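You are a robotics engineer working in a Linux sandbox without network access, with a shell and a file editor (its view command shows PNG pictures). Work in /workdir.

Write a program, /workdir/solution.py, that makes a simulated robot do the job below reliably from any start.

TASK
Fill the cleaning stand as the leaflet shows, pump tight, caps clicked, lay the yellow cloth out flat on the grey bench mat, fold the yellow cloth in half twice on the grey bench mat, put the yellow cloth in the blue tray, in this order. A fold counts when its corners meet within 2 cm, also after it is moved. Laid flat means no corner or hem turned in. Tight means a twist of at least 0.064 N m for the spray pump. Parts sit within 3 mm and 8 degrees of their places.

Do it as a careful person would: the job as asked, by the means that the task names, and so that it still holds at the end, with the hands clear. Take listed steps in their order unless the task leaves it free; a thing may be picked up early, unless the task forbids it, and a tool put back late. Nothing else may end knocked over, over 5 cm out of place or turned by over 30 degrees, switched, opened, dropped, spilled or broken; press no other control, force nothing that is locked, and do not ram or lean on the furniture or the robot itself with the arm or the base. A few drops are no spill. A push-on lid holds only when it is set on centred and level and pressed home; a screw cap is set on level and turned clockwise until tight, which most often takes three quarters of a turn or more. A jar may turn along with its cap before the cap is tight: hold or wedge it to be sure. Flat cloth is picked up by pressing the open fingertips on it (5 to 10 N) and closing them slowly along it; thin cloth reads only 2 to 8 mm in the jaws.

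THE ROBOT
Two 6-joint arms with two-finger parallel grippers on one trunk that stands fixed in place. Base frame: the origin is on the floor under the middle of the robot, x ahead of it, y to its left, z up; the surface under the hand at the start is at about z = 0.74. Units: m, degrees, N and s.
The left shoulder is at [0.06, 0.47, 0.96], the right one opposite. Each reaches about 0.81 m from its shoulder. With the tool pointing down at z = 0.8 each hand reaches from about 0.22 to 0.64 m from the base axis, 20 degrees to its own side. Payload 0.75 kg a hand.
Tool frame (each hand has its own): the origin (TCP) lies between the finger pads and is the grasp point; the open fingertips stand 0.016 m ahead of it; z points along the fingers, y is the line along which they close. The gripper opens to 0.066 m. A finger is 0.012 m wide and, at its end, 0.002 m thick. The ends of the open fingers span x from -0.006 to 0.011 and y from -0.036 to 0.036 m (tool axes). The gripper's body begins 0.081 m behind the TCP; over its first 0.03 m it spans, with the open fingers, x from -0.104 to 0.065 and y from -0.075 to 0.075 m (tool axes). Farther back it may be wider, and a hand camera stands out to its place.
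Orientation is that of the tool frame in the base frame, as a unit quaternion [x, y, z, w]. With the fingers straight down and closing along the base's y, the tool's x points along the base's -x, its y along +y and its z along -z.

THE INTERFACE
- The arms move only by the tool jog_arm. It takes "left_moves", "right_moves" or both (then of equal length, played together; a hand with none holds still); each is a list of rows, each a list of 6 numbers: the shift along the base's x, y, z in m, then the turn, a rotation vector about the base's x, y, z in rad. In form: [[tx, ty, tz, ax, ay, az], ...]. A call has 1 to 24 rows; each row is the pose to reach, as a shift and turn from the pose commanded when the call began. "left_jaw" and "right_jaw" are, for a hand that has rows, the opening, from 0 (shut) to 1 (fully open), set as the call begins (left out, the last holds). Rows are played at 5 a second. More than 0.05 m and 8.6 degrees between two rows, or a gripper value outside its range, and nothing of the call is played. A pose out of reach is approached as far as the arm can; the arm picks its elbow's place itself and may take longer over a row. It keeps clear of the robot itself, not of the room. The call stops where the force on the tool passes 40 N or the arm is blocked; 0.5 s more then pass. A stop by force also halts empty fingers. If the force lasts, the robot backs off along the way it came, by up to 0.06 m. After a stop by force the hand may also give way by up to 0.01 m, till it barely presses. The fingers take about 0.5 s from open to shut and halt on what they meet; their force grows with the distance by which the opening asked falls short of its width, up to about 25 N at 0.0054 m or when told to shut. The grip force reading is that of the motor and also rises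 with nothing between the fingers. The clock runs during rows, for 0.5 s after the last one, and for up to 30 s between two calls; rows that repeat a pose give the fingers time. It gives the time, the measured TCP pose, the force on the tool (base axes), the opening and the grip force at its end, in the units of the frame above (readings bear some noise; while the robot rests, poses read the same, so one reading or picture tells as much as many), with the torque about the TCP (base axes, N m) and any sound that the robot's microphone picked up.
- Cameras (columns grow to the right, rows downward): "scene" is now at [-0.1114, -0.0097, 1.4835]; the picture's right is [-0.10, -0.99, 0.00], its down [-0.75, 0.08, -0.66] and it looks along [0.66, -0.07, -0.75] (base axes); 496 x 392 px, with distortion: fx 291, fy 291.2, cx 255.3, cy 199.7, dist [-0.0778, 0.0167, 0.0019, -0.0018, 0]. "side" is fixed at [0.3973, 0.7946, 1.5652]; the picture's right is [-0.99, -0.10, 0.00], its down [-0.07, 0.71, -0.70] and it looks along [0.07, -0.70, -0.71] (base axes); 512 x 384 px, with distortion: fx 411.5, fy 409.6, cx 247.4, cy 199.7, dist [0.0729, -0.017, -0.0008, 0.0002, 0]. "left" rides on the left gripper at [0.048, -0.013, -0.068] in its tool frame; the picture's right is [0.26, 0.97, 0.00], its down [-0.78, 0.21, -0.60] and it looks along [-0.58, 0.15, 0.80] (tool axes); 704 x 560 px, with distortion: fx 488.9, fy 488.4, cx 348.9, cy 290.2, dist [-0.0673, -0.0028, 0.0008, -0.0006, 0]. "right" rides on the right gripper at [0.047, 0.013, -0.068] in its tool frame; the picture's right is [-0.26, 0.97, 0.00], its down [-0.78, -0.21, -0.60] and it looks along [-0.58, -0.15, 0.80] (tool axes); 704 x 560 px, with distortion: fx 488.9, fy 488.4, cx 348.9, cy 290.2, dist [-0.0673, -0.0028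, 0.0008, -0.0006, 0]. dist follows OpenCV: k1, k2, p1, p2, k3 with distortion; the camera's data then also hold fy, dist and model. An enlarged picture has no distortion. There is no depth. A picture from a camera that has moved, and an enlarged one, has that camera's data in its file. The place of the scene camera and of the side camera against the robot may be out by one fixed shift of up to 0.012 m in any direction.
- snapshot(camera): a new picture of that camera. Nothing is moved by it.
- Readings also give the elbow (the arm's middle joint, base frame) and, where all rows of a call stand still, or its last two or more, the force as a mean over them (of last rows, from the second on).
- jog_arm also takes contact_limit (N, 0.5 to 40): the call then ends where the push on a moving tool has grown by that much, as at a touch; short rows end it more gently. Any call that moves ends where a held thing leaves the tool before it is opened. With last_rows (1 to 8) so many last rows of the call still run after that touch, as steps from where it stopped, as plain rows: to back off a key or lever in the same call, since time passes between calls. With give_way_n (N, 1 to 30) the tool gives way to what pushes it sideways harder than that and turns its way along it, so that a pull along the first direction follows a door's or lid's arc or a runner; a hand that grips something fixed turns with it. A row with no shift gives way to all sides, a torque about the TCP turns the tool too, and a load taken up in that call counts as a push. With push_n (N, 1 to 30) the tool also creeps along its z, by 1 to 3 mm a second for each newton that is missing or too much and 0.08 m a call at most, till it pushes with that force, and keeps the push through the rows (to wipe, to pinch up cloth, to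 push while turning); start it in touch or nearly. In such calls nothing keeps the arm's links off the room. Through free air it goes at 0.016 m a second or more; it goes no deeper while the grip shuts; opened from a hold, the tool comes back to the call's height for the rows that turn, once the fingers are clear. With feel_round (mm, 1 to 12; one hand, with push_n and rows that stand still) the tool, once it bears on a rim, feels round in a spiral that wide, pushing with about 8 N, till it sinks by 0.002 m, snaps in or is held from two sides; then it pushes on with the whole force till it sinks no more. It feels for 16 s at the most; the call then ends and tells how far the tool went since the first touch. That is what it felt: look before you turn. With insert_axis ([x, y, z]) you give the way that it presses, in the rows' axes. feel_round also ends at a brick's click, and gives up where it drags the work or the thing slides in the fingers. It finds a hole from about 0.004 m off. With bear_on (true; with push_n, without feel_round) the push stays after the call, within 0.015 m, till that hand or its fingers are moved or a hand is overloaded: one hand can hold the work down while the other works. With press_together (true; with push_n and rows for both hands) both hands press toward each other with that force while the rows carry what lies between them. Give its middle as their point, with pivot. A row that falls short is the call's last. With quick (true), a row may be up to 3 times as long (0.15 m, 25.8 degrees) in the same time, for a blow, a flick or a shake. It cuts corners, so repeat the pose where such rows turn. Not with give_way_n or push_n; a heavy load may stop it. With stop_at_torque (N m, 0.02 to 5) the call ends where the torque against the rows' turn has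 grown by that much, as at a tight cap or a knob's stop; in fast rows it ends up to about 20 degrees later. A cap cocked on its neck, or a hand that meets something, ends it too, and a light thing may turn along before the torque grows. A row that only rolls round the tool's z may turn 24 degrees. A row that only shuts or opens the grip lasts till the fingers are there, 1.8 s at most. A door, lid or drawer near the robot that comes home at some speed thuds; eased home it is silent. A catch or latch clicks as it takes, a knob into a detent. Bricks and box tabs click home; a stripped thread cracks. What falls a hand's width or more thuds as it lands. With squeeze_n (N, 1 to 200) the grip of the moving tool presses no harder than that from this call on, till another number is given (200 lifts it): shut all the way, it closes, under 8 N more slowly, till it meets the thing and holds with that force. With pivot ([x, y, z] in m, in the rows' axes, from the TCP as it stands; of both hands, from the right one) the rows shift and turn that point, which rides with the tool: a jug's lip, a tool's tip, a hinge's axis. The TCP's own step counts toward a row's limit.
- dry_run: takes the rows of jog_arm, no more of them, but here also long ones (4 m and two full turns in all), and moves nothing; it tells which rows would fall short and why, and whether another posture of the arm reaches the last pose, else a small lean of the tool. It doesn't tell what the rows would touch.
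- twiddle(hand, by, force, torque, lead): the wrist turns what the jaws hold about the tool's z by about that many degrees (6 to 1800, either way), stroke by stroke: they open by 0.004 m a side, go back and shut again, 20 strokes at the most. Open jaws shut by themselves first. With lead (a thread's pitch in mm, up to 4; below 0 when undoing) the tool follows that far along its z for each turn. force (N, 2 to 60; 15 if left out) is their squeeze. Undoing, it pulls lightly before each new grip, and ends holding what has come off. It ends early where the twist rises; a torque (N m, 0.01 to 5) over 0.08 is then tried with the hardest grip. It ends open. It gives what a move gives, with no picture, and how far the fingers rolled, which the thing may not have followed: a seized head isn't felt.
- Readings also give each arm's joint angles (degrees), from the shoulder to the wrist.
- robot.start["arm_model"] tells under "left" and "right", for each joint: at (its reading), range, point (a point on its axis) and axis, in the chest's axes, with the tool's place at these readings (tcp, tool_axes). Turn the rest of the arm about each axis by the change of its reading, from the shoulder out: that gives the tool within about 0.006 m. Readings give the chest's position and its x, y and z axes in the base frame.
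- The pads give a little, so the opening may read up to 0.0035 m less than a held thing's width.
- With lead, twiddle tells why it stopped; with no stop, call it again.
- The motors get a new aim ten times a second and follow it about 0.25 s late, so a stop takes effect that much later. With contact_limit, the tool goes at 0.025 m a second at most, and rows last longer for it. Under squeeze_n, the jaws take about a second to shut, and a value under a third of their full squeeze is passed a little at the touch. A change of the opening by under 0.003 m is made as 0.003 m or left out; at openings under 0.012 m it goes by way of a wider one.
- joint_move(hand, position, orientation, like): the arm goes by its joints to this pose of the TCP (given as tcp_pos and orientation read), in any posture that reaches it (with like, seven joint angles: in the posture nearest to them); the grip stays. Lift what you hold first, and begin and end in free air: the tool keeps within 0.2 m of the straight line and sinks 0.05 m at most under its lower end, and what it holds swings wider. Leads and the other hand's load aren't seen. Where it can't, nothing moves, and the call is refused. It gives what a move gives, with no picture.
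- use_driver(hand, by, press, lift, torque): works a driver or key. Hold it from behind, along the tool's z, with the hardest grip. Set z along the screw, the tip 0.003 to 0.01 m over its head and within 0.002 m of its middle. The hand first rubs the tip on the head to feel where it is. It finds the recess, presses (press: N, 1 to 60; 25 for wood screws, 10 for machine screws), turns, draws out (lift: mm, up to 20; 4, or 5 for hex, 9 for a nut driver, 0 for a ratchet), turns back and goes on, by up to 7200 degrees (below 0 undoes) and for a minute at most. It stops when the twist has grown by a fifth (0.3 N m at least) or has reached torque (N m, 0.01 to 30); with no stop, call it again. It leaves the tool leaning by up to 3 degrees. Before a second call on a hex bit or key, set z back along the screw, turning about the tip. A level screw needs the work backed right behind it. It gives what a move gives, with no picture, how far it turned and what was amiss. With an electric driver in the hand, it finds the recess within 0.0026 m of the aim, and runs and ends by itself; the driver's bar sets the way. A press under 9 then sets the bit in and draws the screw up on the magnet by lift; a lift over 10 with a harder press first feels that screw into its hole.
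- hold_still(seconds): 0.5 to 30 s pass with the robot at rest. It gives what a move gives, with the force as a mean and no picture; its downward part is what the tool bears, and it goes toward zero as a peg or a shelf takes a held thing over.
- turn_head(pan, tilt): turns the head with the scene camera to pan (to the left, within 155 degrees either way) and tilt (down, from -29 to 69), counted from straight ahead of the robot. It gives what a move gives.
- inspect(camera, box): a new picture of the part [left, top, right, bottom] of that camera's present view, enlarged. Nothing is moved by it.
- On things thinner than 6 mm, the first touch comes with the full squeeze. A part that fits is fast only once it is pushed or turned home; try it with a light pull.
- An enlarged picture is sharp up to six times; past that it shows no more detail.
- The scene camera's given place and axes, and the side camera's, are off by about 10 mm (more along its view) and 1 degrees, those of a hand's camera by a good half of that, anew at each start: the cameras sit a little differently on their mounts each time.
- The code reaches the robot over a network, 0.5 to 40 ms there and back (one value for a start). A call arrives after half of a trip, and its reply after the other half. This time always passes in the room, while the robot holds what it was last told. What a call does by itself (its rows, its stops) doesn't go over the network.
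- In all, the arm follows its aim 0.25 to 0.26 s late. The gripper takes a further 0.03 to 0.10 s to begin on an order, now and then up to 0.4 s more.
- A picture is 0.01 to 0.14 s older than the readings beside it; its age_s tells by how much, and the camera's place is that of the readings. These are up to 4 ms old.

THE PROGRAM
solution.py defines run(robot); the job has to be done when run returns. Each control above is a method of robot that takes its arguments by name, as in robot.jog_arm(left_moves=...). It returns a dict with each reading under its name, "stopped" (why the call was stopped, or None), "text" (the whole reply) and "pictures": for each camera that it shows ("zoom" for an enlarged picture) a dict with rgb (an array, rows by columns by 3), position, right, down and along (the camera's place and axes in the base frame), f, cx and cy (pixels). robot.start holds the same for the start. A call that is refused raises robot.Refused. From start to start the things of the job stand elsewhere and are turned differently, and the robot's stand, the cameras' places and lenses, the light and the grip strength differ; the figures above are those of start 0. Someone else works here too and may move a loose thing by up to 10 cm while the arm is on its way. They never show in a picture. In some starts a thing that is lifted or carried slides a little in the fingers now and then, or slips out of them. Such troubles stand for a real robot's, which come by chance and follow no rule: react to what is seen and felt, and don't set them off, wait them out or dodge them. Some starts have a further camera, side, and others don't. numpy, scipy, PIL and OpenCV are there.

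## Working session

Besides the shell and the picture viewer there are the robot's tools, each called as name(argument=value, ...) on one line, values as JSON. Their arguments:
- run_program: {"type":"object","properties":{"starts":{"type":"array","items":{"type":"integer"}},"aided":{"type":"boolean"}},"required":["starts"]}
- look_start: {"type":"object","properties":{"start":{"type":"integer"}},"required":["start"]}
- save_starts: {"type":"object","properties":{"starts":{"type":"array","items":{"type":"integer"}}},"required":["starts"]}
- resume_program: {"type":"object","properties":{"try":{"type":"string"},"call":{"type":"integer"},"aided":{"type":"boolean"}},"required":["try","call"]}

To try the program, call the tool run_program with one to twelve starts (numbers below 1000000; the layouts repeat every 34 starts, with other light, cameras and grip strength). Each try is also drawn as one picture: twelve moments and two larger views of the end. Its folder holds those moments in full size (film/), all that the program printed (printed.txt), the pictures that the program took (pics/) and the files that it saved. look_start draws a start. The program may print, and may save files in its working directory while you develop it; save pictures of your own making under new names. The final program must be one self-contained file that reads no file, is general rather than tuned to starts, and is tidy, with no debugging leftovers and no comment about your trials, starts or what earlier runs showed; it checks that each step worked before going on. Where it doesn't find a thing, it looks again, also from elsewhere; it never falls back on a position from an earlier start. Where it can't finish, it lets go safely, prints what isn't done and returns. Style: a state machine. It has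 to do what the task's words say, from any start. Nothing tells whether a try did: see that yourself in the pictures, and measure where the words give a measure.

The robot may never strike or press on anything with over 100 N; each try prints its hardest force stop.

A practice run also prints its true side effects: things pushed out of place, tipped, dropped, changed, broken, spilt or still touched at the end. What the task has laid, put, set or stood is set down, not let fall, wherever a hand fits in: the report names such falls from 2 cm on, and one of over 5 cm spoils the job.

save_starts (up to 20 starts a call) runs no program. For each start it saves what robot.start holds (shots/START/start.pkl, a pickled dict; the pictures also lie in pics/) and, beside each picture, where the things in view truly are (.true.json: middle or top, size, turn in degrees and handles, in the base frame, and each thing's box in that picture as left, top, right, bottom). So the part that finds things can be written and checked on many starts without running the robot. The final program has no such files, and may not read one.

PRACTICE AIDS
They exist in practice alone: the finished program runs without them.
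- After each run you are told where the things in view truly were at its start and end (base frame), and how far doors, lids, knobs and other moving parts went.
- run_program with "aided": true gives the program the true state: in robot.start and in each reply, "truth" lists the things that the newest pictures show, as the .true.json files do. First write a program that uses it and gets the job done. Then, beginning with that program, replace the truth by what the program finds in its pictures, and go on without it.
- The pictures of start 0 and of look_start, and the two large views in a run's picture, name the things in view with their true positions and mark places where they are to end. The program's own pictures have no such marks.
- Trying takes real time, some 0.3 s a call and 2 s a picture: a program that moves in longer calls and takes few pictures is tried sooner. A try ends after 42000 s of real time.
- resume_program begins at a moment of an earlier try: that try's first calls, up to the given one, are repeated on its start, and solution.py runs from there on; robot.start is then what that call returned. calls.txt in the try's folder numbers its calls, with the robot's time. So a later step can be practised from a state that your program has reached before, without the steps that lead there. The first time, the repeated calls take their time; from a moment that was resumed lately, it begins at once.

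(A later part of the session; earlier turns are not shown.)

```bash
cd /workdir/runs; grep -v -E "TRUE twist|twisted" 014_start105/notes.txt | sed -n 1,200p | awk '/STATE judge/{exit} {print}' | cut -c1-170 | sed -n '18,130p'
```

```text
[42 73s]   at [ 0.16  1.32 -1.16]
[43 74s]   width 21.3 22.4
[46 77s]   in hand 0.7784810126582279 [-1.18  2.55  1.32] 1.039924689694124
[50 82s] STATE choose spray pump
[50 82s] STATE fetch spray pump
[53 88s]   hover spray pump 0.7572815533980582 [-1.61  1.38 -1.76]
[54 90s]   at [-0.82  0.53  0.32]
[55 92s]   width 21.0 22.4
[56 93s] STATE mount spray pump
[60 100s]   base 0.8984615384615384
[60 100s]   sight 0.8686868686868687 0.8888888888888888 [-0.01 -0.06  0.32] [-0.12 -0.11 -0.1 ]
[60 100s]   in hand 0.7906976744186046 [1.34 1.92 4.67] 3.3096635083573105
[61 102s]   caught [-0.3  -0.46 -1.23]
[62 105s]   in [-0.1  -0.33  1.14]
[66 108s]   mounted spray pump 0.7843137254901961 [ 0.49 -0.17 -3.21] 1.0897744599208392
[66 108s]   TRUE spray pump ([0.549, 0.257, 0.812], 7, -123.0, [0.767, 0.857]) ([0.549, 0.257, 0.786], 0, -98.0, [0.745, 0.827])
[66 108s] STATE choose spray pump
[66 108s] STATE tighten spray pump
[69 117s]   hover spray pump 0.1437908496732026 [-0.08 -0.27 -0.15]
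[69 117s] Trouble in tighten: the spray pump is not where it was.
[69 117s] STATE recover spray pump
[76 126s] STATE choose spray pump
[76 126s] STATE fetch spray pump
[78 148s]   hover spray pump 0.06951871657754011 [ -7.95 -12.81  -0.  ]
[78 148s] Trouble in fetch: the spray pump is not where it was.
[78 148s] STATE recover spray pump
[85 158s] STATE choose spray pump
[85 158s] STATE fetch spray pump
[87 180s]   hover spray pump 0.06951871657754011 [-6.71 -9.44 -0.06]
[87 180s] Trouble in fetch: the spray pump is not where it was.
[87 180s] STATE recover spray pump
[94 190s] STATE choose spray pump
[94 190s] STATE fetch spray pump
[96 212s]   hover spray pump 0.0748663101604278 [-6.39 -9.86 -0.09]
[96 212s] Trouble in fetch: the spray pump is not where it was.
[96 212s] STATE recover spray pump
[103 222s] STATE choose spray pump
[103 222s] STATE fetch spray pump
[106 247s]   hover spray pump 0.2185792349726776 [13.34 15.27  0.47]
[106 247s] Trouble in fetch: the spray pump is not where it was.
[106 247s] STATE recover spray pump
[114 258s] STATE choose spray pump
[114 258s] STATE fetch spray pump
[116 280s]   hover spray pump 0.05945945945945946 [-7.01 -4.04 -0.06]
[116 280s] Trouble in fetch: the spray pump is not where it was.
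[116 280s] STATE recover spray pump
[123 289s] STATE choose spray pump
[123 289s] STATE fetch dust brush
[125 293s]   hover dust brush 0.9172932330827067 [-1.42 -0.05 -0.79]
[126 294s]   at [-0.4   0.35  1.2 ]
[127 296s]   width 12.9 13.4
[128 297s] STATE mount dust brush
[131 300s]   sight 0.7456140350877193 0.92 [ 0.92  0.97 -0.19] [-0.59 -0.56 -0.48]
[131 300s]   in hand 0.8961038961038961 [-0.74  0.43 -0.99] 1.4391035617628898
[132 302s]   caught [ 3.37 -1.74  7.91]
[135 303s]   sight 0.7184466019417476 0.9289099526066351 [ 0.98 -0.55 -0.44] [-0.58  1.08 -0.43]
[135 303s]   in hand 0.868421052631579 [ 1.37  0.74 -0.65] 2.0742819729595943
[136 304s]   caught [ 0.33  0.32 -1.73]
[137 305s]   in [0.49 0.14 0.97]
[141 308s]   mounted dust brush 0.9519650655021834 [-0.47  0.39  0.42] 0.24300535051392505
[141 308s]   TRUE dust brush ([0.55, 0.209, 0.8], 1, -116.0, [0.745, 0.855]) None
[141 308s] STATE choose dust brush
[141 308s] STATE fetch swab tube
[143 310s]   hover swab tube 0.7640449438202247 [-0.41  2.12 -1.66]
[144 312s]   at [-1.46  0.5   0.64]
[145 314s]   width 23.0 24.4
[146 315s] STATE mount swab tube
[149 321s]   sight 0.6111111111111112 0.9135802469135802 [ 1.03 -0.1  -0.32] [-0.42  0.54 -0.32]
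[149 321s]   in hand 0.5159183673469387 [-0.83  1.74  0.71] 3.5899649588292473
[150 323s]   caught [-0.72 -2.93  4.02]
[151 325s]   in [-0.68 -7.51  9.74]
[154 326s]   sight 0.676923076923077 0.9051282051282051 [ 1.    3.89 -0.32] [-0.42 -3.48 -0.42]
[154 326s]   in hand 0.42026178010471205 [ 4.81  0.08 -1.24] 6.548500261040798
[155 328s]   caught [-0.2  -4.12  2.86]
[156 329s]   in [ -1.65 -12.17  11.65]
[159 331s]   sight 0.7894736842105263 0.8954081632653061 [ 0.72 -0.   -0.4 ] [-0.2   0.37 -0.15]
[159 331s]   in hand 0.600057803468208 [14.76  0.28 -9.94] 24.289242746612445
[160 333s]   caught [ 0.14 -1.17  6.46]
[163 334s]   sight 0.7647058823529411 0.9 [ 0.65 -0.   -0.26] [-0.31  0.28 -0.24]
[163 334s]   in hand 0.5948275862068966 [ 2.44 -0.66 -1.51] 2.3924788674539696
[164 336s]   caught [ 2.59 -1.33  9.24]
[167 337s]   sight 0.75 0.8868894601542416 [ 0.73 -0.   -0.39] [-0.28  0.3  -0.21]
[167 337s]   in hand 0.7863265306122449 [-1.42 -0.32 -3.18] 1.729788960976865
[168 339s]   caught [ 5.1  -3.27 14.57]
[171 340s]   sight 0.8 0.8969072164948454 [ 0.81 -0.   -0.5 ] [-0.28  0.3  -0.21]
[171 340s]   in hand 0.7746478873239436 [ 0.57 -0.16  0.5 ] 0.11677009247178019
[172 342s]   caught [ 4.52 -3.6  15.33]
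[173 343s] Trouble in mount: the swab tube does not go into its place.
[173 343s] STATE recover swab tube
[185 360s] STATE choose swab tube
[185 360s] STATE fetch swab tube
[185 360s] Trouble in fetch: no grip on the swab tube is within reach.
[185 360s] STATE recover swab tube
[188 360s] STATE choose swab tube
[188 360s] STATE fetch swab tube
[188 360s] Trouble in fetch: no grip on the swab tube is within reach.
[188 360s] STATE recover swab tube
[191 360s] STATE choose swab tube
[191 360s] STATE fetch swab tube
[191 360s] Trouble in fetch: no grip on the swab tube is within reach.
[191 360s] STATE recover swab tube
[194 360s] STATE choose swab tube
[194 360s] STATE fetch swab tube
[194 360s] Trouble in fetch: no grip on the swab tube is within reach.
[194 360s] STATE recover swab tube
[197 360s] STATE choose swab tube
[197 360s] STATE fetch swab tube
[197 360s] Trouble in fetch: no grip on the swab tube is within reach.
[197 360s] STATE recover swab tube
[200 360s] STATE choose swab tube
[200 360s] STATE fetch swab tube
[200 360s] Trouble in fetch: no grip on the swab tube is within reach.
[200 360s] STATE recover swab tube
```

```bash
cd /workdir/dev; python3 mont.py /workdir/out/m.png 3 500 ../runs/014_start105/img/{0065,0066,0069,0148,0149,0153}.png; python3 t_x.py 014_start105 62 71
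```

```text
62 105 11  w 21.0 [-6.1 -8.4 93.8] tilt 51 [-41.  71.  38.  46.  94.  62.] [-3.1, 1.8, 6.8] 
63 106 1 0.47 w 31.1 [-7.1 -9.4 93.4] tilt 51 [-41.  71.  38.  46.  94.  61.] [-8.8, 8.3, 0.7] 
64 108 5  w 31.1 [-17.3 -42.2 143.2] tilt 51 [-44.  72.  27.  46. 103.  67.] [-19.1, 18.8, 1.1] 
       65 (-123.0, -98.0, [0.549, 0.257, 0.812], [0.549, 0.257, 0.786], 7, 0)
       66 (-123.0, -98.0, [0.549, 0.257, 0.812], [0.549, 0.257, 0.786], 7, 0)
67 114 24 0.55 w 36.1 [ -2.2 -16.2 136.2] tilt 20 [-32.  61.  37.  18.  90. -70.] [12.1, -7.2, -3.2] 
68 117 16 0.55 w 36.1 [  7.9 -12.1 157.3] tilt 0 [ -25.   55.   43.    1.   82. -160.] [9.9, -4.7, -4.1] 
       69 (-123.0, -98.0, [0.549, 0.257, 0.812], [0.549, 0.257, 0.786], 7, 0)
70 119 2 0.72 w 48.2 [  8.3 -12.1 158. ] tilt 0 [ -25.   54.   43.    1.   81. -160.] [21.8, -10.0, -0.4] 
```

View /workdir/out/m.png

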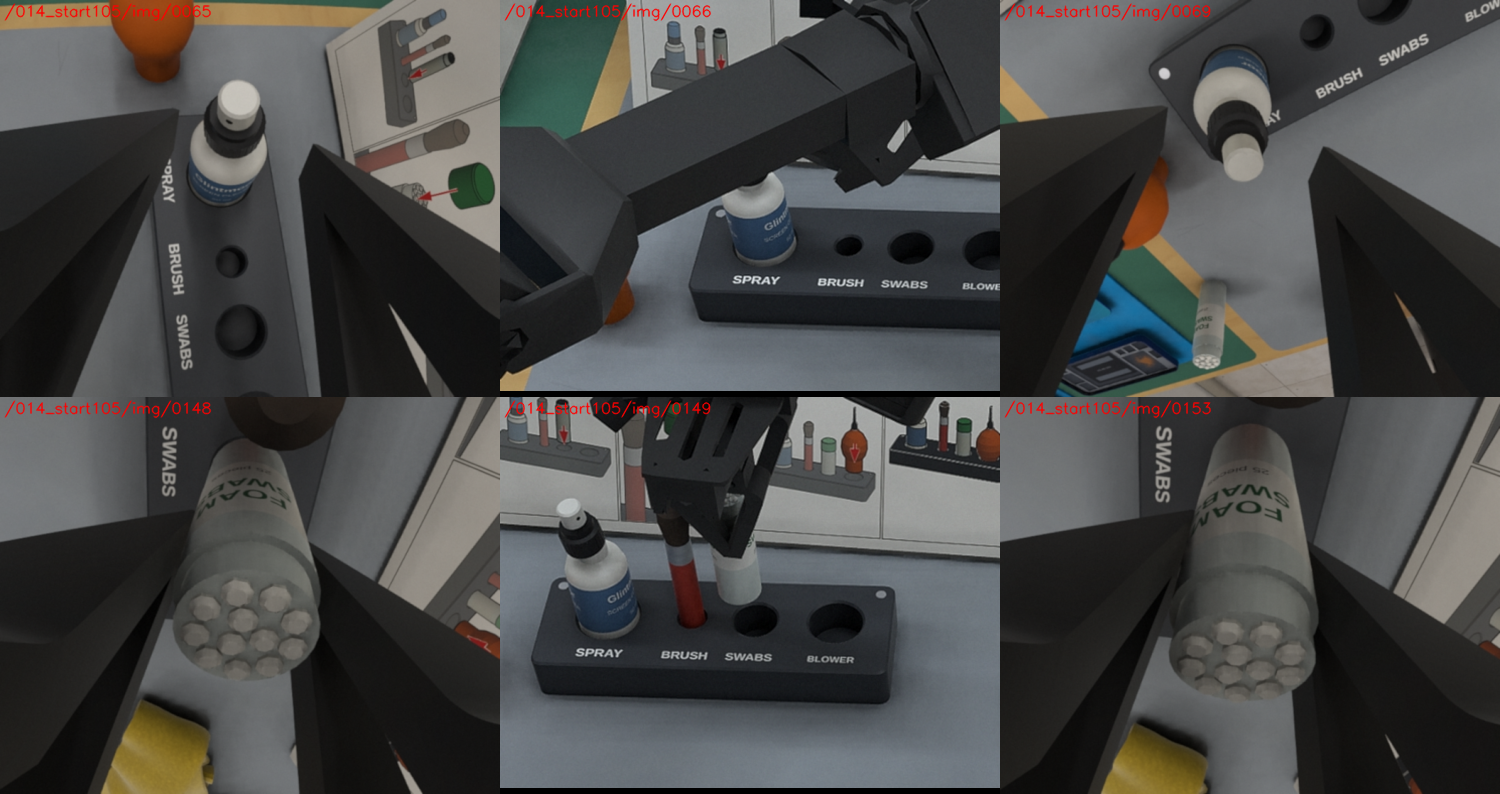

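```bash
cd /workdir/dev; cat > t_y.py <<'E'
from dv import *
import sys
np.set_printoptions(precision=1,suppress=True,linewidth=200)
R=Run(sys.argv[1]); a,b=map(int,sys.argv[2:4]); nm=sys.argv[4]; h=sys.argv[5] if len(sys.argv)>5 else 'left'
for n in range(a,b):
    name,e=R.L[n]; T=R.T[n]; p=T[nm]; P=R.tool(n,h)
    if e['pics']: print('      ',n,e['args']['camera'],p['centre'],p['tilt'],p['yaw'],'in tool',P.local(p['centre'])*1e3,[k for k in p if k not in('centre','tilt','yaw','name','box')] if n==a+1 else ''); continue
    print(n,'%.0f'%e.get('t',0),len(e['args'].get(h+'_moves',[])),str(e['args'].get(h+'_jaw',''))[:4],'w %.1f'%(R.w[n][h]*1e3),P.p*1e3,'z',P.R[:,2].round(2).tolist(),'y',P.R[:,1].round(2).tolist(),e.get(h+'_contact_force'),(e.get('stopped') or '')[:30])
E
python3 t_y.py 014_start105 142 186 "swab tube"; grep found ../runs/014_start105/notes.txt | cut -c1-330
```

```text
142 310 7 0.67 w 44.8 [373.4 380.7 857. ] z [0.0, 0.0, -1.0] y [0.21, 0.98, 0.0] [12.0, -4.6, -3.8] 
       143 left [0.389, 0.378, 0.778] 0 -170.0 in tool [-15.4   0.4  79.1] ['size', 'foot_top_z']
144 312 5  w 44.8 [391.2 378.2 794.6] z [-0.0, 0.0, -1.0] y [0.2, 0.98, 0.0] [-9.2, 2.2, 4.2] 
145 314 2 0.0 w 23.0 [393.1 377.7 794.6] z [0.0, -0.01, -1.0] y [0.21, 0.98, -0.0] [-8.1, 2.4, 2.8] 
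146 315 3  w 23.0 [394.1 377.1 823.9] z [0.0, -0.01, -1.0] y [0.21, 0.98, -0.01] [-1.5, 0.7, -8.3] 
147 321 24  w 23.0 [545.2 171.  845.5] z [-0.0, 0.0, -1.0] y [0.99, -0.1, -0.0] [-1.3, -0.3, 4.1] 
       148 left [0.549, 0.178, 0.829] 1 107.0 in tool [ 7.4  3.1 16.5] 
       149 scene [0.549, 0.179, 0.828] 1 107.0 in tool [ 8.3  3.  17.5] 
150 323 7  w 23.0 [545.9 161.4 818.6] z [-0.01, 0.05, -1.0] y [0.99, -0.11, -0.02] [-1.2, -0.6, 9.3] 
151 325 5  w 23.0 [545.9 156.8 809.8] z [-0.01, 0.04, -1.0] y [0.99, -0.11, -0.01] [2.1, -4.4, 14.6] 
152 326 5  w 22.7 [546.8 165.7 833.7] z [-0.02, 0.06, -1.0] y [0.99, -0.1, -0.03] [1.8, -1.5, -6.1] 
       153 left [0.55, 0.174, 0.82] 10 112.0 in tool [ 7.8  2.7 14. ] 
       154 scene [0.55, 0.174, 0.82] 10 112.0 in tool [ 7.8  2.7 14. ] 
155 328 5  w 22.7 [546.3 166.  817.1] z [-0.03, -0.07, -1.0] y [0.99, -0.11, -0.02] [-0.7, -1.4, 10.2] 
156 329 4  w 23.0 [544.9 157.9 811.4] z [-0.01, -0.08, -1.0] y [0.99, -0.11, -0.01] [5.7, -9.4, 14.2] 
157 331 5  w 22.7 [546.7 171.  832.9] z [-0.03, -0.05, -1.0] y [0.99, -0.11, -0.03] [-1.4, -1.0, -7.7] 
       158 left [0.55, 0.178, 0.822] 26 119.0 in tool [ 7.9  2.8 10.4] 
       159 scene [0.55, 0.178, 0.822] 26 119.0 in tool [ 7.9  2.8 10.4] 
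160 333 8  w 22.7 [547.5 172.6 816.7] z [-0.07, -0.47, -0.88] y [0.99, -0.12, -0.02] [-14.8, 5.7, 10.9] 
161 334 2  w 22.7 [547.5 173.7 828.2] z [-0.08, -0.46, -0.88] y [0.99, -0.12, -0.02] [-1.5, 0.0, -7.2] 
       162 left [0.551, 0.175, 0.816] 4 116.0 in tool [7.2 3.5 9.9] 
       163 scene [0.551, 0.175, 0.816] 4 116.0 in tool [7.2 3.5 9.9] 
164 336 5  w 22.7 [548.  169.7 819.5] z [-0.06, -0.5, -0.86] y [0.99, -0.12, 0.0] [-2.0, 1.7, 12.4] 
165 337 2  w 22.7 [545.8 172.2 829.4] z [-0.08, -0.49, -0.87] y [0.99, -0.12, -0.02] [-2.3, 0.8, -8.4] 
       166 left [0.549, 0.173, 0.817] 2 116.0 in tool [ 7.2  3.2 10.1] 
       167 scene [0.549, 0.173, 0.818] 2 116.0 in tool [6.7 3.2 9.3] 
168 339 6  w 22.7 [552.7 168.9 821.2] z [-0.05, -0.53, -0.84] y [0.99, -0.11, 0.02] [12.4, -5.1, 18.7] 
169 340 2  w 22.7 [546.9 172.7 824.6] z [-0.07, -0.52, -0.85] y [0.99, -0.13, -0.01] [14.2, -6.0, -8.3] 
       170 left [0.55, 0.173, 0.812] 0 116.0 in tool [ 7.2  3.2 10.3] 
       171 scene [0.55, 0.173, 0.812] 0 116.0 in tool [ 7.2  3.2 10.3] 
172 342 5  w 22.7 [550.3 170.4 822.6] z [-0.05, -0.54, -0.84] y [0.99, -0.12, 0.02] [6.3, -3.7, 16.3] 
173 343 1  w 22.7 [544.  174.3 823.5] z [-0.08, -0.52, -0.85] y [0.99, -0.13, -0.01] [9.9, -4.1, -6.1] 
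174 348 24  w 22.7 [393.7 377.5 827.2] z [0.0, -0.0, -1.0] y [0.21, 0.98, -0.0] [2.4, -0.3, 5.2] 
175 349 1  w 22.7 [394.5 377.2 822. ] z [0.0, -0.0, -1.0] y [0.21, 0.98, -0.0] [2.7, -0.5, 5.0] 
176 350 4  w 22.7 [393.5 377.5 793.9] z [0.0, -0.0, -1.0] y [0.21, 0.98, -0.0] [2.6, -0.1, 4.8] 
177 351 1 0.55 w 36.7 [393.5 377.5 793.5] z [0.0, -0.0, -1.0] y [0.21, 0.98, -0.0] [2.3, -2.0, 0.0] 
178 353 5  w 36.7 [376.4 381.3 853.7] z [-0.0, -0.0, -1.0] y [0.22, 0.98, -0.0] [9.9, -1.9, -5.4] 
179 355 2 0.73 w 48.7 [376.3 381.3 853.7] z [-0.0, -0.0, -1.0] y [0.22, 0.98, -0.0] [3.3, -2.1, 1.1] 
180 357 9  w 48.7 [340.5 409.1 950.5] z [-0.01, -0.0, -1.0] y [0.22, 0.98, -0.0] [10.9, -2.9, -2.2] 
181 358 0  w 48.7 [340.8 409.  951.2] z [0.0, -0.0, -1.0] y [0.22, 0.98, -0.0] [11.1, -2.7, 1.6] 
182 360 7  w 48.7 [ 219.2  559.8 1050.6] z [0.0, 0.0, -1.0] y [-0.0, 1.0, 0.0] [1.9, -0.6, -7.9] 
       183 scene [0.411, 0.374, 0.752] 90 -103.0 in tool [-191.6 -186.3  298.3] 
       184 scene [0.411, 0.374, 0.752] 90 -103.0 in tool [-191.6 -186.3  298.3] 
       185 scene [0.411, 0.374, 0.752] 90 -103.0 in tool [-191.6 -186.3  298.3] 
[25 24s]   found [('blower', [-1.6, -0.4, -1.4]), (' brush', [-1.4, 0.8, -1.1]), ('en cap', [-2.2, 0.7, -0.4]), ('ue cap', [-1.3, 0.6, -1.3]), ('bottle', [-2.3, 1.9, -0.3]), ('y pump', [-2.3, 1.1, -0.8]), ('b tube', [-1.7, -0.8, -1.6])] missing set()
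```

```bash
cd /workdir/dev; cat ../parts/p50_shapes.py | sed -n '/^class Thing/,$p'
```

```text
class Thing:
    """A shape at a pose."""

    def __init__(self, shape, pose):
        self.shape, self.pose = shape, pose

    def point(self, height):
        return self.pose.world(UP * height)

    def distance(self, points):
        return self.shape.distance(self.pose.local(points))

    def edges(self, view, others=()):
        """The points of its edges that this view shows, and the edges' normals in the picture."""
        points, tangents = self.shape.edges(self.pose.local(view.pose.p))
        points, tangents = self.pose.world(points), tangents @ self.pose.R.T
        pixels = view.project(points)
        shown = view.shows(pixels, 4)
        shown[shown] = ~self.covered(points[shown], view, others)
        along = unit(view.project(points + tangents * 0.1 * MM) - pixels)
        return points[shown], along[shown, ::-1] * [1, -1]

    def covered(self, points, view, others):
        """Which of these points of it the other things hide."""
        covered = np.zeros(len(points), bool)
        for other in others:
            if other is not self and len(points) and other.in_line_with(self, view.pose.p):
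                covered |= other.shape.hides(other.pose.local(points), other.pose.local(view.pose.p))
        return covered

    def in_line_with(self, other, eye):
        spans = [(thing.point(thing.shape.height / 2) - eye, np.hypot(thing.shape.radius, thing.shape.height / 2))
                 for thing in (self, other)]
        return angle_between(spans[0][0], spans[1][0]) < sum(size / length(way) for way, size in spans)


def gradients(view, blur):
    """The picture's slopes along its columns and rows, in units of its own grain."""
    if ("slopes", blur) not in view.cache:
        tone = cv2.GaussianBlur(np.sqrt(view.rgb.astype(np.float32) + 12), (0, 0), blur)
        slopes = [cv2.Sobel(tone, cv2.CV_32F, *order, ksize=1) for order in ((1, 0), (0, 1))]
        grain = 2.5 * np.median(length(slopes[0][::5, ::5])) + 0.25 / blur
        view.cache["slopes", blur] = [(slope / grain) for slope in slopes]
    return view.cache["slopes", blur]


def edge_strength(view, pixels, normals, blur):
    """How clearly an edge with the given normal runs through each pixel; pixels are (points, tries, 2)."""
    dx, dy = (sample(slope, pixels) for slope in gradients(view, blur))
    nx, ny = normals[:, 0, None, None], normals[:, 1, None, None]
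    return np.maximum(length(dx * nx + dy * ny) - 0.7 * length(dx * ny - dy * nx), 0)


def twists(shifts=(), turns=(), about=np.zeros(3)):
    """The ways a thing may have moved, each of one standard error; about is taken from its origin."""
    return np.array([np.r_[shift, 0, 0, 0] for shift in shifts] + [np.r_[np.cross(about, w), w] for w in turns])


def twisted(pose, twist):
    return Pose(pose.p + twist[:3], turn(twist[3:]) @ pose.R)


def take_best(thing, views, tries, others=(), coarse=1.0 * MM):
    """Give the thing that one of these twists at which its edges show best; returns how well they do."""
    total, count = np.zeros(len(tries)), 8
    for view in views:
        points, normals = thing.edges(view, others)
        if len(points) > 5:
            points, normals = (part[::1 + len(points) // 130] for part in (points, normals))
            blur = 1.0 if coarse < 1.6 * view.pixel_size(thing.pose.p) else 2.5
            turns = Rotation.from_rotvec(tries[:, 3:]).as_matrix()
            moved = np.einsum("tij,nj->nti", turns, points - thing.pose.p) + thing.pose.p + tries[:, :3]
            total += np.tanh(edge_strength(view, view.project(moved), normals, blur) / 2).sum(0)
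            count += len(points)
    thing.pose = twisted(thing.pose, tries[total.argmax()])
    return total.max() / count


def fit_edges(thing, views, freedom, others=(), reaches=(3, 1.8, 1.2, 0.9)):
    """Move the thing within its freedom till its edges lie on those in the views.

    Returns the share of its edges that the views bear out.
    """
    start, amounts = thing.pose, np.zeros(len(freedom))
    for reach in np.array(reaches) * MM:
        rows, misses, weights, borne = [np.zeros((0, len(freedom)))], [[]], [[]], 0
        for view in views:
            points, normals = thing.edges(view, others)
            if len(points) < 6:
                continue
            size, pixels = view.pixel_size(points.mean(0)), view.project(points)
            steps = np.linspace(-1, 1, 21) * max(reach / size, 2.5)
            strength = edge_strength(view, pixels[:, None] + steps[:, None] * normals[:, None], normals, 1.0)
            left, here, right = strength[:, :-2], strength[:, 1:-1], strength[:, 2:]
            peaks = np.where((here >= left) & (here >= right), here, 0)
            pick = np.arange(len(points)), (np.sqrt(peaks) * (1 - 0.6 * (steps[1:-1] / steps[-1]) ** 2)).argmax(1)
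            shift = 0.5 * (right - left)[pick] / np.maximum((2 * here - left - right)[pick], 1e-6)
            found = (steps[1:-1][pick[1]] + np.clip(shift, -0.5, 0.5) * (steps[1] - steps[0])) * size
            moves = freedom[:, None, :3] + np.cross(freedom[:, None, 3:], points - thing.pose.p)
            rows.append(np.einsum("knc,nc->nk", view.project(points + moves * 1e-3) - pixels, normals) * size / 1e-3)
            misses.append(found)
            weights.append(np.tanh(peaks[pick] / 2) ** 2 / (0.4 * MM + 1.5 * size) ** 2)
            borne += np.sum((peaks[pick] > 0.8) & (np.abs(found) < 0.45 * MM + 0.7 * size))
        rows, misses, weights = np.concatenate(rows), np.concatenate(misses), np.concatenate(weights)
        step = np.zeros(len(freedom))
        for _ in range(5):
            weighted = rows.T * weights / (1 + ((misses - rows @ step) / (reach / 3)) ** 2)
            step = np.linalg.solve(weighted @ rows + np.eye(len(freedom)), weighted @ misses - amounts)
        amounts += step
        thing.pose = twisted(start, amounts @ freedom)
    return borne / (len(misses) + 8)


def grid_of(*axes):
    """All sums of one twist from each list."""
    return np.array([sum(choice) for choice in itertools.product(*axes)])


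def level_search(reach, step):
    steps = np.arange(-reach, reach + step / 2, step)[:, None]
    return grid_of(steps * np.eye(6)[0], steps * np.eye(6)[1])
```

```bash
cd /workdir/dev; cat > t_z.py <<'E'
from dv import *
np.set_printoptions(precision=1,suppress=True,linewidth=200)
R=Run('014_start105'); b=restored(R.dir+'/state/0141.pkl'); nm='swab tube'; sh=PARTS[nm].shape
vs=[masked(R,148),masked(R,149)]; c=np.array(R.T[148][nm]['centre'])+[-0.0015,0.0005,-0.001]
th=Thing(sh,Pose(c-UP*sh.height/2,np.eye(3))); b.things.pop(nm); oth=b.others(); tool=R.tool(148,'left'); x,y,z=tool.R.T
free=twists([x*1.5*MM,y*0.5*MM,z*1.5*MM],[y*2.5*DEG,x*0.7*DEG,z*0.7*DEG],UP*0.052)
ims=[]
for v in vs:
    im=bgr(v,1,0.7); dots(im,v,th,(0,0,255),1,oth); ims.append(im)
t2=Thing(sh,th.pose); print(fit_edges(t2,vs,free,oth),th.pose.offset_to(t2.pose)*[1e3,1e3,1e3,57,57,57])
for v,im in zip(vs,ims): dots(im,v,t2,(0,255,0),1,oth)
for k in (0,1):
    t3=Thing(sh,th.pose); print(k,fit_edges(t3,vs[k:k+1],free,oth),th.pose.offset_to(t3.pose)*[1e3,1e3,1e3,57,57,57],len(t3.edges(vs[k],oth)[0]))
print('prior',(b.things['stand'].pose.p), tool.p)
cv2.imwrite('/workdir/out/m.png',np.hstack([ims[0],cv2.resize(ims[1],(708,560))]))
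E
python3 t_z.py
```

```text
0.5769230769230769 [ 0.  -1.6 -3.  -0.5  0.1 -0. ]
0 0.7286821705426356 [-0.  -1.6 -3.1 -0.4  0.1 -0. ] 119
1 0.7325581395348837 [-0.3  0.9 -1.3  0.6  0.2 -0. ] 78
prior [0.5 0.2 0.7] [0.5 0.2 0.8]
```

View /workdir/out/m.png

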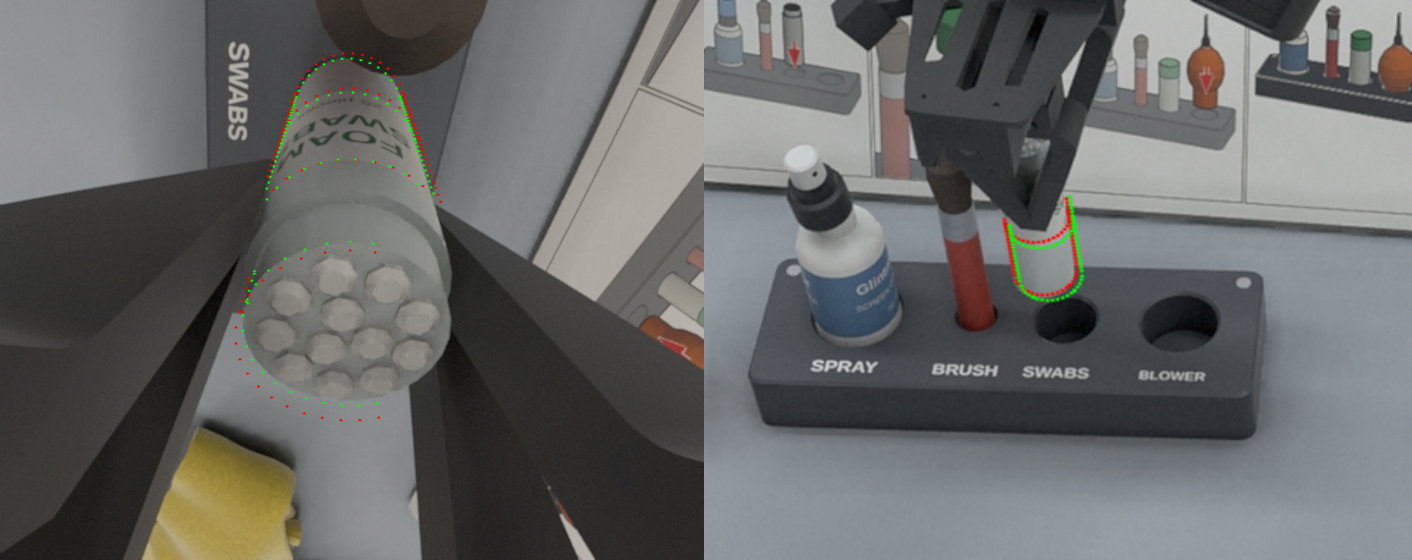

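```bash
cd /workdir/runs; for s in 114 124 127; do echo == $s; awk '/STATE fetch dust blower/{p=1} /STATE judge/{exit} p' 014_start$s/notes.txt | grep -v "STATE" | cut -c1-110 | sed 's/\([0-9]\.[0-9][0-9]\)[0-9]*/\1/g' | awk '/sight/{s=$0;next} /in hand/{h=$0; sub(/.*in hand/,"",h); sub(/.*sight/,"",s); next} /caught/{print $0" |s"s" |h"h; next} {print}'; done
```

```text
== 114
[232 334s]   hover dust blower 0.93 [-0.64  1.56 -0.76]
[233 336s]   at [0.42 0.84 0.6 ]
[234 339s]   width 40.30 45.19
[240 348s]   caught [1.69 3.21 2.74] |s 0.81 0.90 [-1.92 -0.29 -0.11] [ 0.64 -0.37  0.5 ] |h 0.64 [-0.14 -0.18  0.93] 1.36
[241 350s]   in [4.63 5.67 3.9 ]
[245 353s]   mounted dust blower 0.80 [-1.26 -1.13 17.39] 13.47
[245 353s] Trouble in mount: the dust blower does not sit right.
[254 367s]   hover dust blower 0.93 [ 0.11  0.79 -1.51]
[255 368s]   at [ 1.15 -0.    1.27]
[256 371s]   width 40.09 45.19
[261 376s]   caught [-1.76  0.23 -2.38] |s 0.71 0.90 [-1.62 -0.   -0.13] [ 0.49 -0.59  0.36] |h 0.44 [-0.12 -0.19  0.7 ] 0.40
[262 377s]   in [-0.3  -0.35 -0.41]
[266 380s]   mounted dust blower 0.82 [-0.08  0.74  1.03] 0.36
[266 380s]   TRUE dust blower ([0.54, 0.22, 0.80], 0, 135.0, [0.74, 0.86]) None
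== 124
[262 354s]   hover dust blower 0.94 [ 0.76 -0.04  0.21]
[263 356s]   at [0.59 0.   0.81]
[264 358s]   width 40.5 45.19
[274 374s]   hover dust blower 0.93 [0.64 1.55 1.39]
[275 376s]   at [-1.49  0.3   0.44]
[276 378s]   width 39.80 45.19
[281 384s]   caught [2.89 0.62 6.01] |s 0.71 0.88 [0.45 0.65 0.15] [-0.77 -0.91 -0.74] |h 0.51 [-3.13 -0.25  3.37] 0.85
[285 387s]   caught [0.56 1.3  5.16] |s 0.72 0.85 [0.18 0.82 0.05] [-0.59 -1.15 -0.59] |h 0.61 [ 0.06 -0.41  0.1 ] 0.53
[289 390s]   caught [0.71 2.32 5.11] |s 0.70 0.84 [-0.26  0.87  0.15] [-0.4  -1.18 -0.44] |h 0.62 [ 1.14 -0.16 -1.13] 1.99
[293 393s]   caught [2.55 1.26 5.58] |s 0.72 0.85 [0.09 0.84 0.07] [-0.55 -1.17 -0.57] |h 0.63 [ 0.18  0.52 -0.65] 1.01
[297 396s]   caught [1.97 1.3  5.86] |s 0.62 0.85 [ 0.24  0.85 -0.14] [-0.54 -1.15 -0.56] |h 0.73 [ 0.81 -0.51 -1.37] 2.48
[301 398s]   caught [2.47 0.   5.89] |s 0.69 0.86 [0.09 1.09 0.09] [-0.56 -1.42 -0.59] |h 0.78 [ 0.49 -0.06 -0.76] 1.32
[302 399s] Trouble in mount: the dust blower does not go into its place.
[314 418s]   hover dust blower 0.94 [-0.52  0.88  1.47]
[315 420s]   at [ 0.3  -1.05 -0.13]
[316 422s]   width 40.0 45.19
[321 428s]   caught [1.69 1.62 5.38] |s 0.74 0.87 [0.35 0.72 0.15] [-0.73 -0.98 -0.7 ] |h 0.53 [-1.08  0.42  0.75] 0.94
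[325 431s]   caught [0.95 1.84 5.24] |s 0.68 0.86 [0.42 0.53 0.08] [-0.73 -0.91 -0.7 ] |h 0.54 [ 0.62 -0.6  -1.33] 2.59
[329 434s]   caught [1.13 0.6  6.08] |s 0.78 0.86 [0.35 0.85 0.07] [-0.68 -1.16 -0.68] |h 0.45 [ 0.22 -0.14 -0.38] 0.79
[333 437s]   caught [-0.95 -0.35 -2.63] |s 0.73 0.87 [-0.18  0.65  0.05] [-0.38 -0.94 -0.4 ] |h 0.45 [ 1.73 -0.38 -2.1 ] 3.11
[334 438s]   in [-0.05  1.34  1.61]
[338 441s]   mounted dust blower 0.93 [-0.08 -0.21  0.47] 0.54
[338 441s]   TRUE dust blower ([0.54, 0.02, 0.80], 0, -142.0, [0.74, 0.86]) None
== 127
[332 473s]   < jog_arm  | stops so far: 5, the hardest at 40 N
[333 473s]   hover dust blower 0.93 [ 0.1  -0.61  0.95]
[334 475s]   < jog_arm  | stops so far: 5, the hardest at 40 N
[334 475s]   at [-0.03  0.89  2.47]
[335 478s]   < jog_arm  | stops so far: 5, the hardest at 40 N
[335 478s]   width 40.0 45.19
[336 479s]   < jog_arm  | stops so far: 5, the hardest at 40 N
[337 482s]   < jog_arm  | stops so far: 5, the hardest at 40 N
[339 484s]   < jog_arm  | stops so far: 5, the hardest at 40 N
[340 486s]   < jog_arm  | stops so far: 5, the hardest at 40 N
[341 487s]   < jog_arm  | stops so far: 5, the hardest at 40 N
[343 491s]   < jog_arm  | stops so far: 5, the hardest at 40 N
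[344 495s]   < jog_arm  | stops so far: 5, the hardest at 40 N
[345 495s]   hover dust blower 0.94 [-0.55 -1.03 -0.3 ]
[346 496s]   < jog_arm  | stops so far: 5, the hardest at 40 N
[346 496s]   at [-0.65 -1.24  1.86]
[347 499s]   < jog_arm  | stops so far: 5, the hardest at 40 N
[347 499s]   width 40.9 45.19
[348 500s]   < jog_arm  | stops so far: 5, the hardest at 40 N
[349 503s]   < jog_arm  | stops so far: 5, the hardest at 40 N
[352 506s]   < jog_arm  | stops so far: 5, the hardest at 40 N
[352 506s]   caught [3.21 2.17 4.87] |s 0.77 0.87 [-0.59  0.11  0.04] [-0.11 -0.8  -0.13] |h 0.61 [-1.24 -1.47  1.54] 1.52
[353 507s]   < jog_arm  | stops so far: 5, the hardest at 40 N
[353 507s]   in [5.15 1.05 0.86]
[354 509s]   < jog_arm  | stops so far: 5, the hardest at 40 N
[355 510s]   < jog_arm  | stops so far: 5, the hardest at 40 N
[357 510s]   mounted dust blower 0.91 [-0.82  0.25  9.1 ] 5.88
[357 510s] Trouble in mount: the dust blower does not sit right.
[358 512s]   < jog_arm  | stops so far: 5, the hardest at 40 N
[359 514s]   < jog_arm  | stops so far: 5, the hardest at 40 N
[360 515s]   < joint_move  | stops so far: 5, the hardest at 40 N
[361 518s]   < jog_arm  | stops so far: 5, the hardest at 40 N
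[365 522s]   < jog_arm  | stops so far: 5, the hardest at 40 N
[366 522s]   hover dust blower 0.91 [-0.04  0.34  0.24]
[367 524s]   < jog_arm  | stops so far: 5, the hardest at 40 N
[367 524s]   at [0.02 2.04 3.48]
[368 527s]   < jog_arm  | stops so far: 5, the hardest at 40 N
[368 527s]   width 39.4 45.19
[369 528s]   < jog_arm  | stops so far: 5, the hardest at 40 N
[370 530s]   < jog_arm  | stops so far: 5, the hardest at 40 N
[373 532s]   < jog_arm  | stops so far: 5, the hardest at 40 N
[373 532s]   caught [-0.47  3.66  6.  ] |s 0.82 0.87 [-0.37 -0.11 -0.12] [-0.16 -0.55 -0.17] |h 0.55 [-3.66  0.3  10.21] 2.83
[374 534s]   < jog_arm  | stops so far: 5, the hardest at 40 N
[377 536s]   < jog_arm  | stops so far: 5, the hardest at 40 N
[377 536s]   caught [-0.28 -0.53 -2.07] |s 0.83 0.86 [-0.32  0.13  0.08] [-0.34 -0.82 -0.33] |h 0.57 [ 2.41 -0.03 -1.97] 3.91
[378 537s]   < jog_arm  | stops so far: 5, the hardest at 40 N
[378 537s]   in [-0.24  0.76 -0.44]
[379 539s]   < jog_arm  | stops so far: 5, the hardest at 40 N
[380 541s]   < jog_arm  | stops so far: 5, the hardest at 40 N
[382 541s]   mounted dust blower 0.93 [-0.02 -0.55  0.96] 0.57
[382 541s]   TRUE dust blower ([0.55, -0.02, 0.80], 0, -38.0, [0.74, 0.86]) None
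```

```bash
cd /workdir; wc -l parts/*.py; ls dev; ls runs | tail -12
```

```text
   210 parts/p00_base.py
    60 parts/p10_kin.py
    80 parts/p20_body.py
   166 parts/p30_calib.py
    62 parts/p31_fingers.py
   201 parts/p40_arm.py
   246 parts/p50_shapes.py
   128 parts/p55_things.py
   192 parts/p60_see.py
   146 parts/p65_bench.py
   143 parts/p70_plan.py
    41 parts/p72_mover.py
   331 parts/p75_stand.py
    88 parts/p80_outline.py
   482 parts/p85_cloth.py
   184 parts/p90_job.py
  2760 total
__pycache__
build.py
dv.py
e1.py
e2.py
e3.py
e4.py
e5.py
e6.py
e7.py
e8.py
e_cloth.py
e_common.py
e_probe.py
fit1.py
fit2.py
harness.py
kin.py
lib0.py
mk.py
mock.py
mont.py
replay.py
sfm.py
t_a.py
t_acc.py
t_bite.py
t_cal.py
t_cl0.py
t_cl1.py
t_col.py
t_cor.py
t_cplan.py
t_crease.py
t_design.py
t_det.py
t_exp.py
t_f.py
t_fing.py
t_fing2.py
t_grip.py
t_k.py
t_lay.py
t_lf.py
t_log.py
t_out.py
t_p2.py
t_p3.py
t_plan.py
t_prof.py
t_prof2.py
t_prof3.py
t_prof4.py
t_q.py
t_r8.py
t_sp.py
t_surv.py
t_tau.py
t_tw.py
t_tz.py
t_x.py
t_y.py
t_z.py
tab.py
013_start25
013_start38
013_start71
013_start8
014_start105
014_start107
014_start108
014_start114
014_start116
014_start124
014_start126
014_start127
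```

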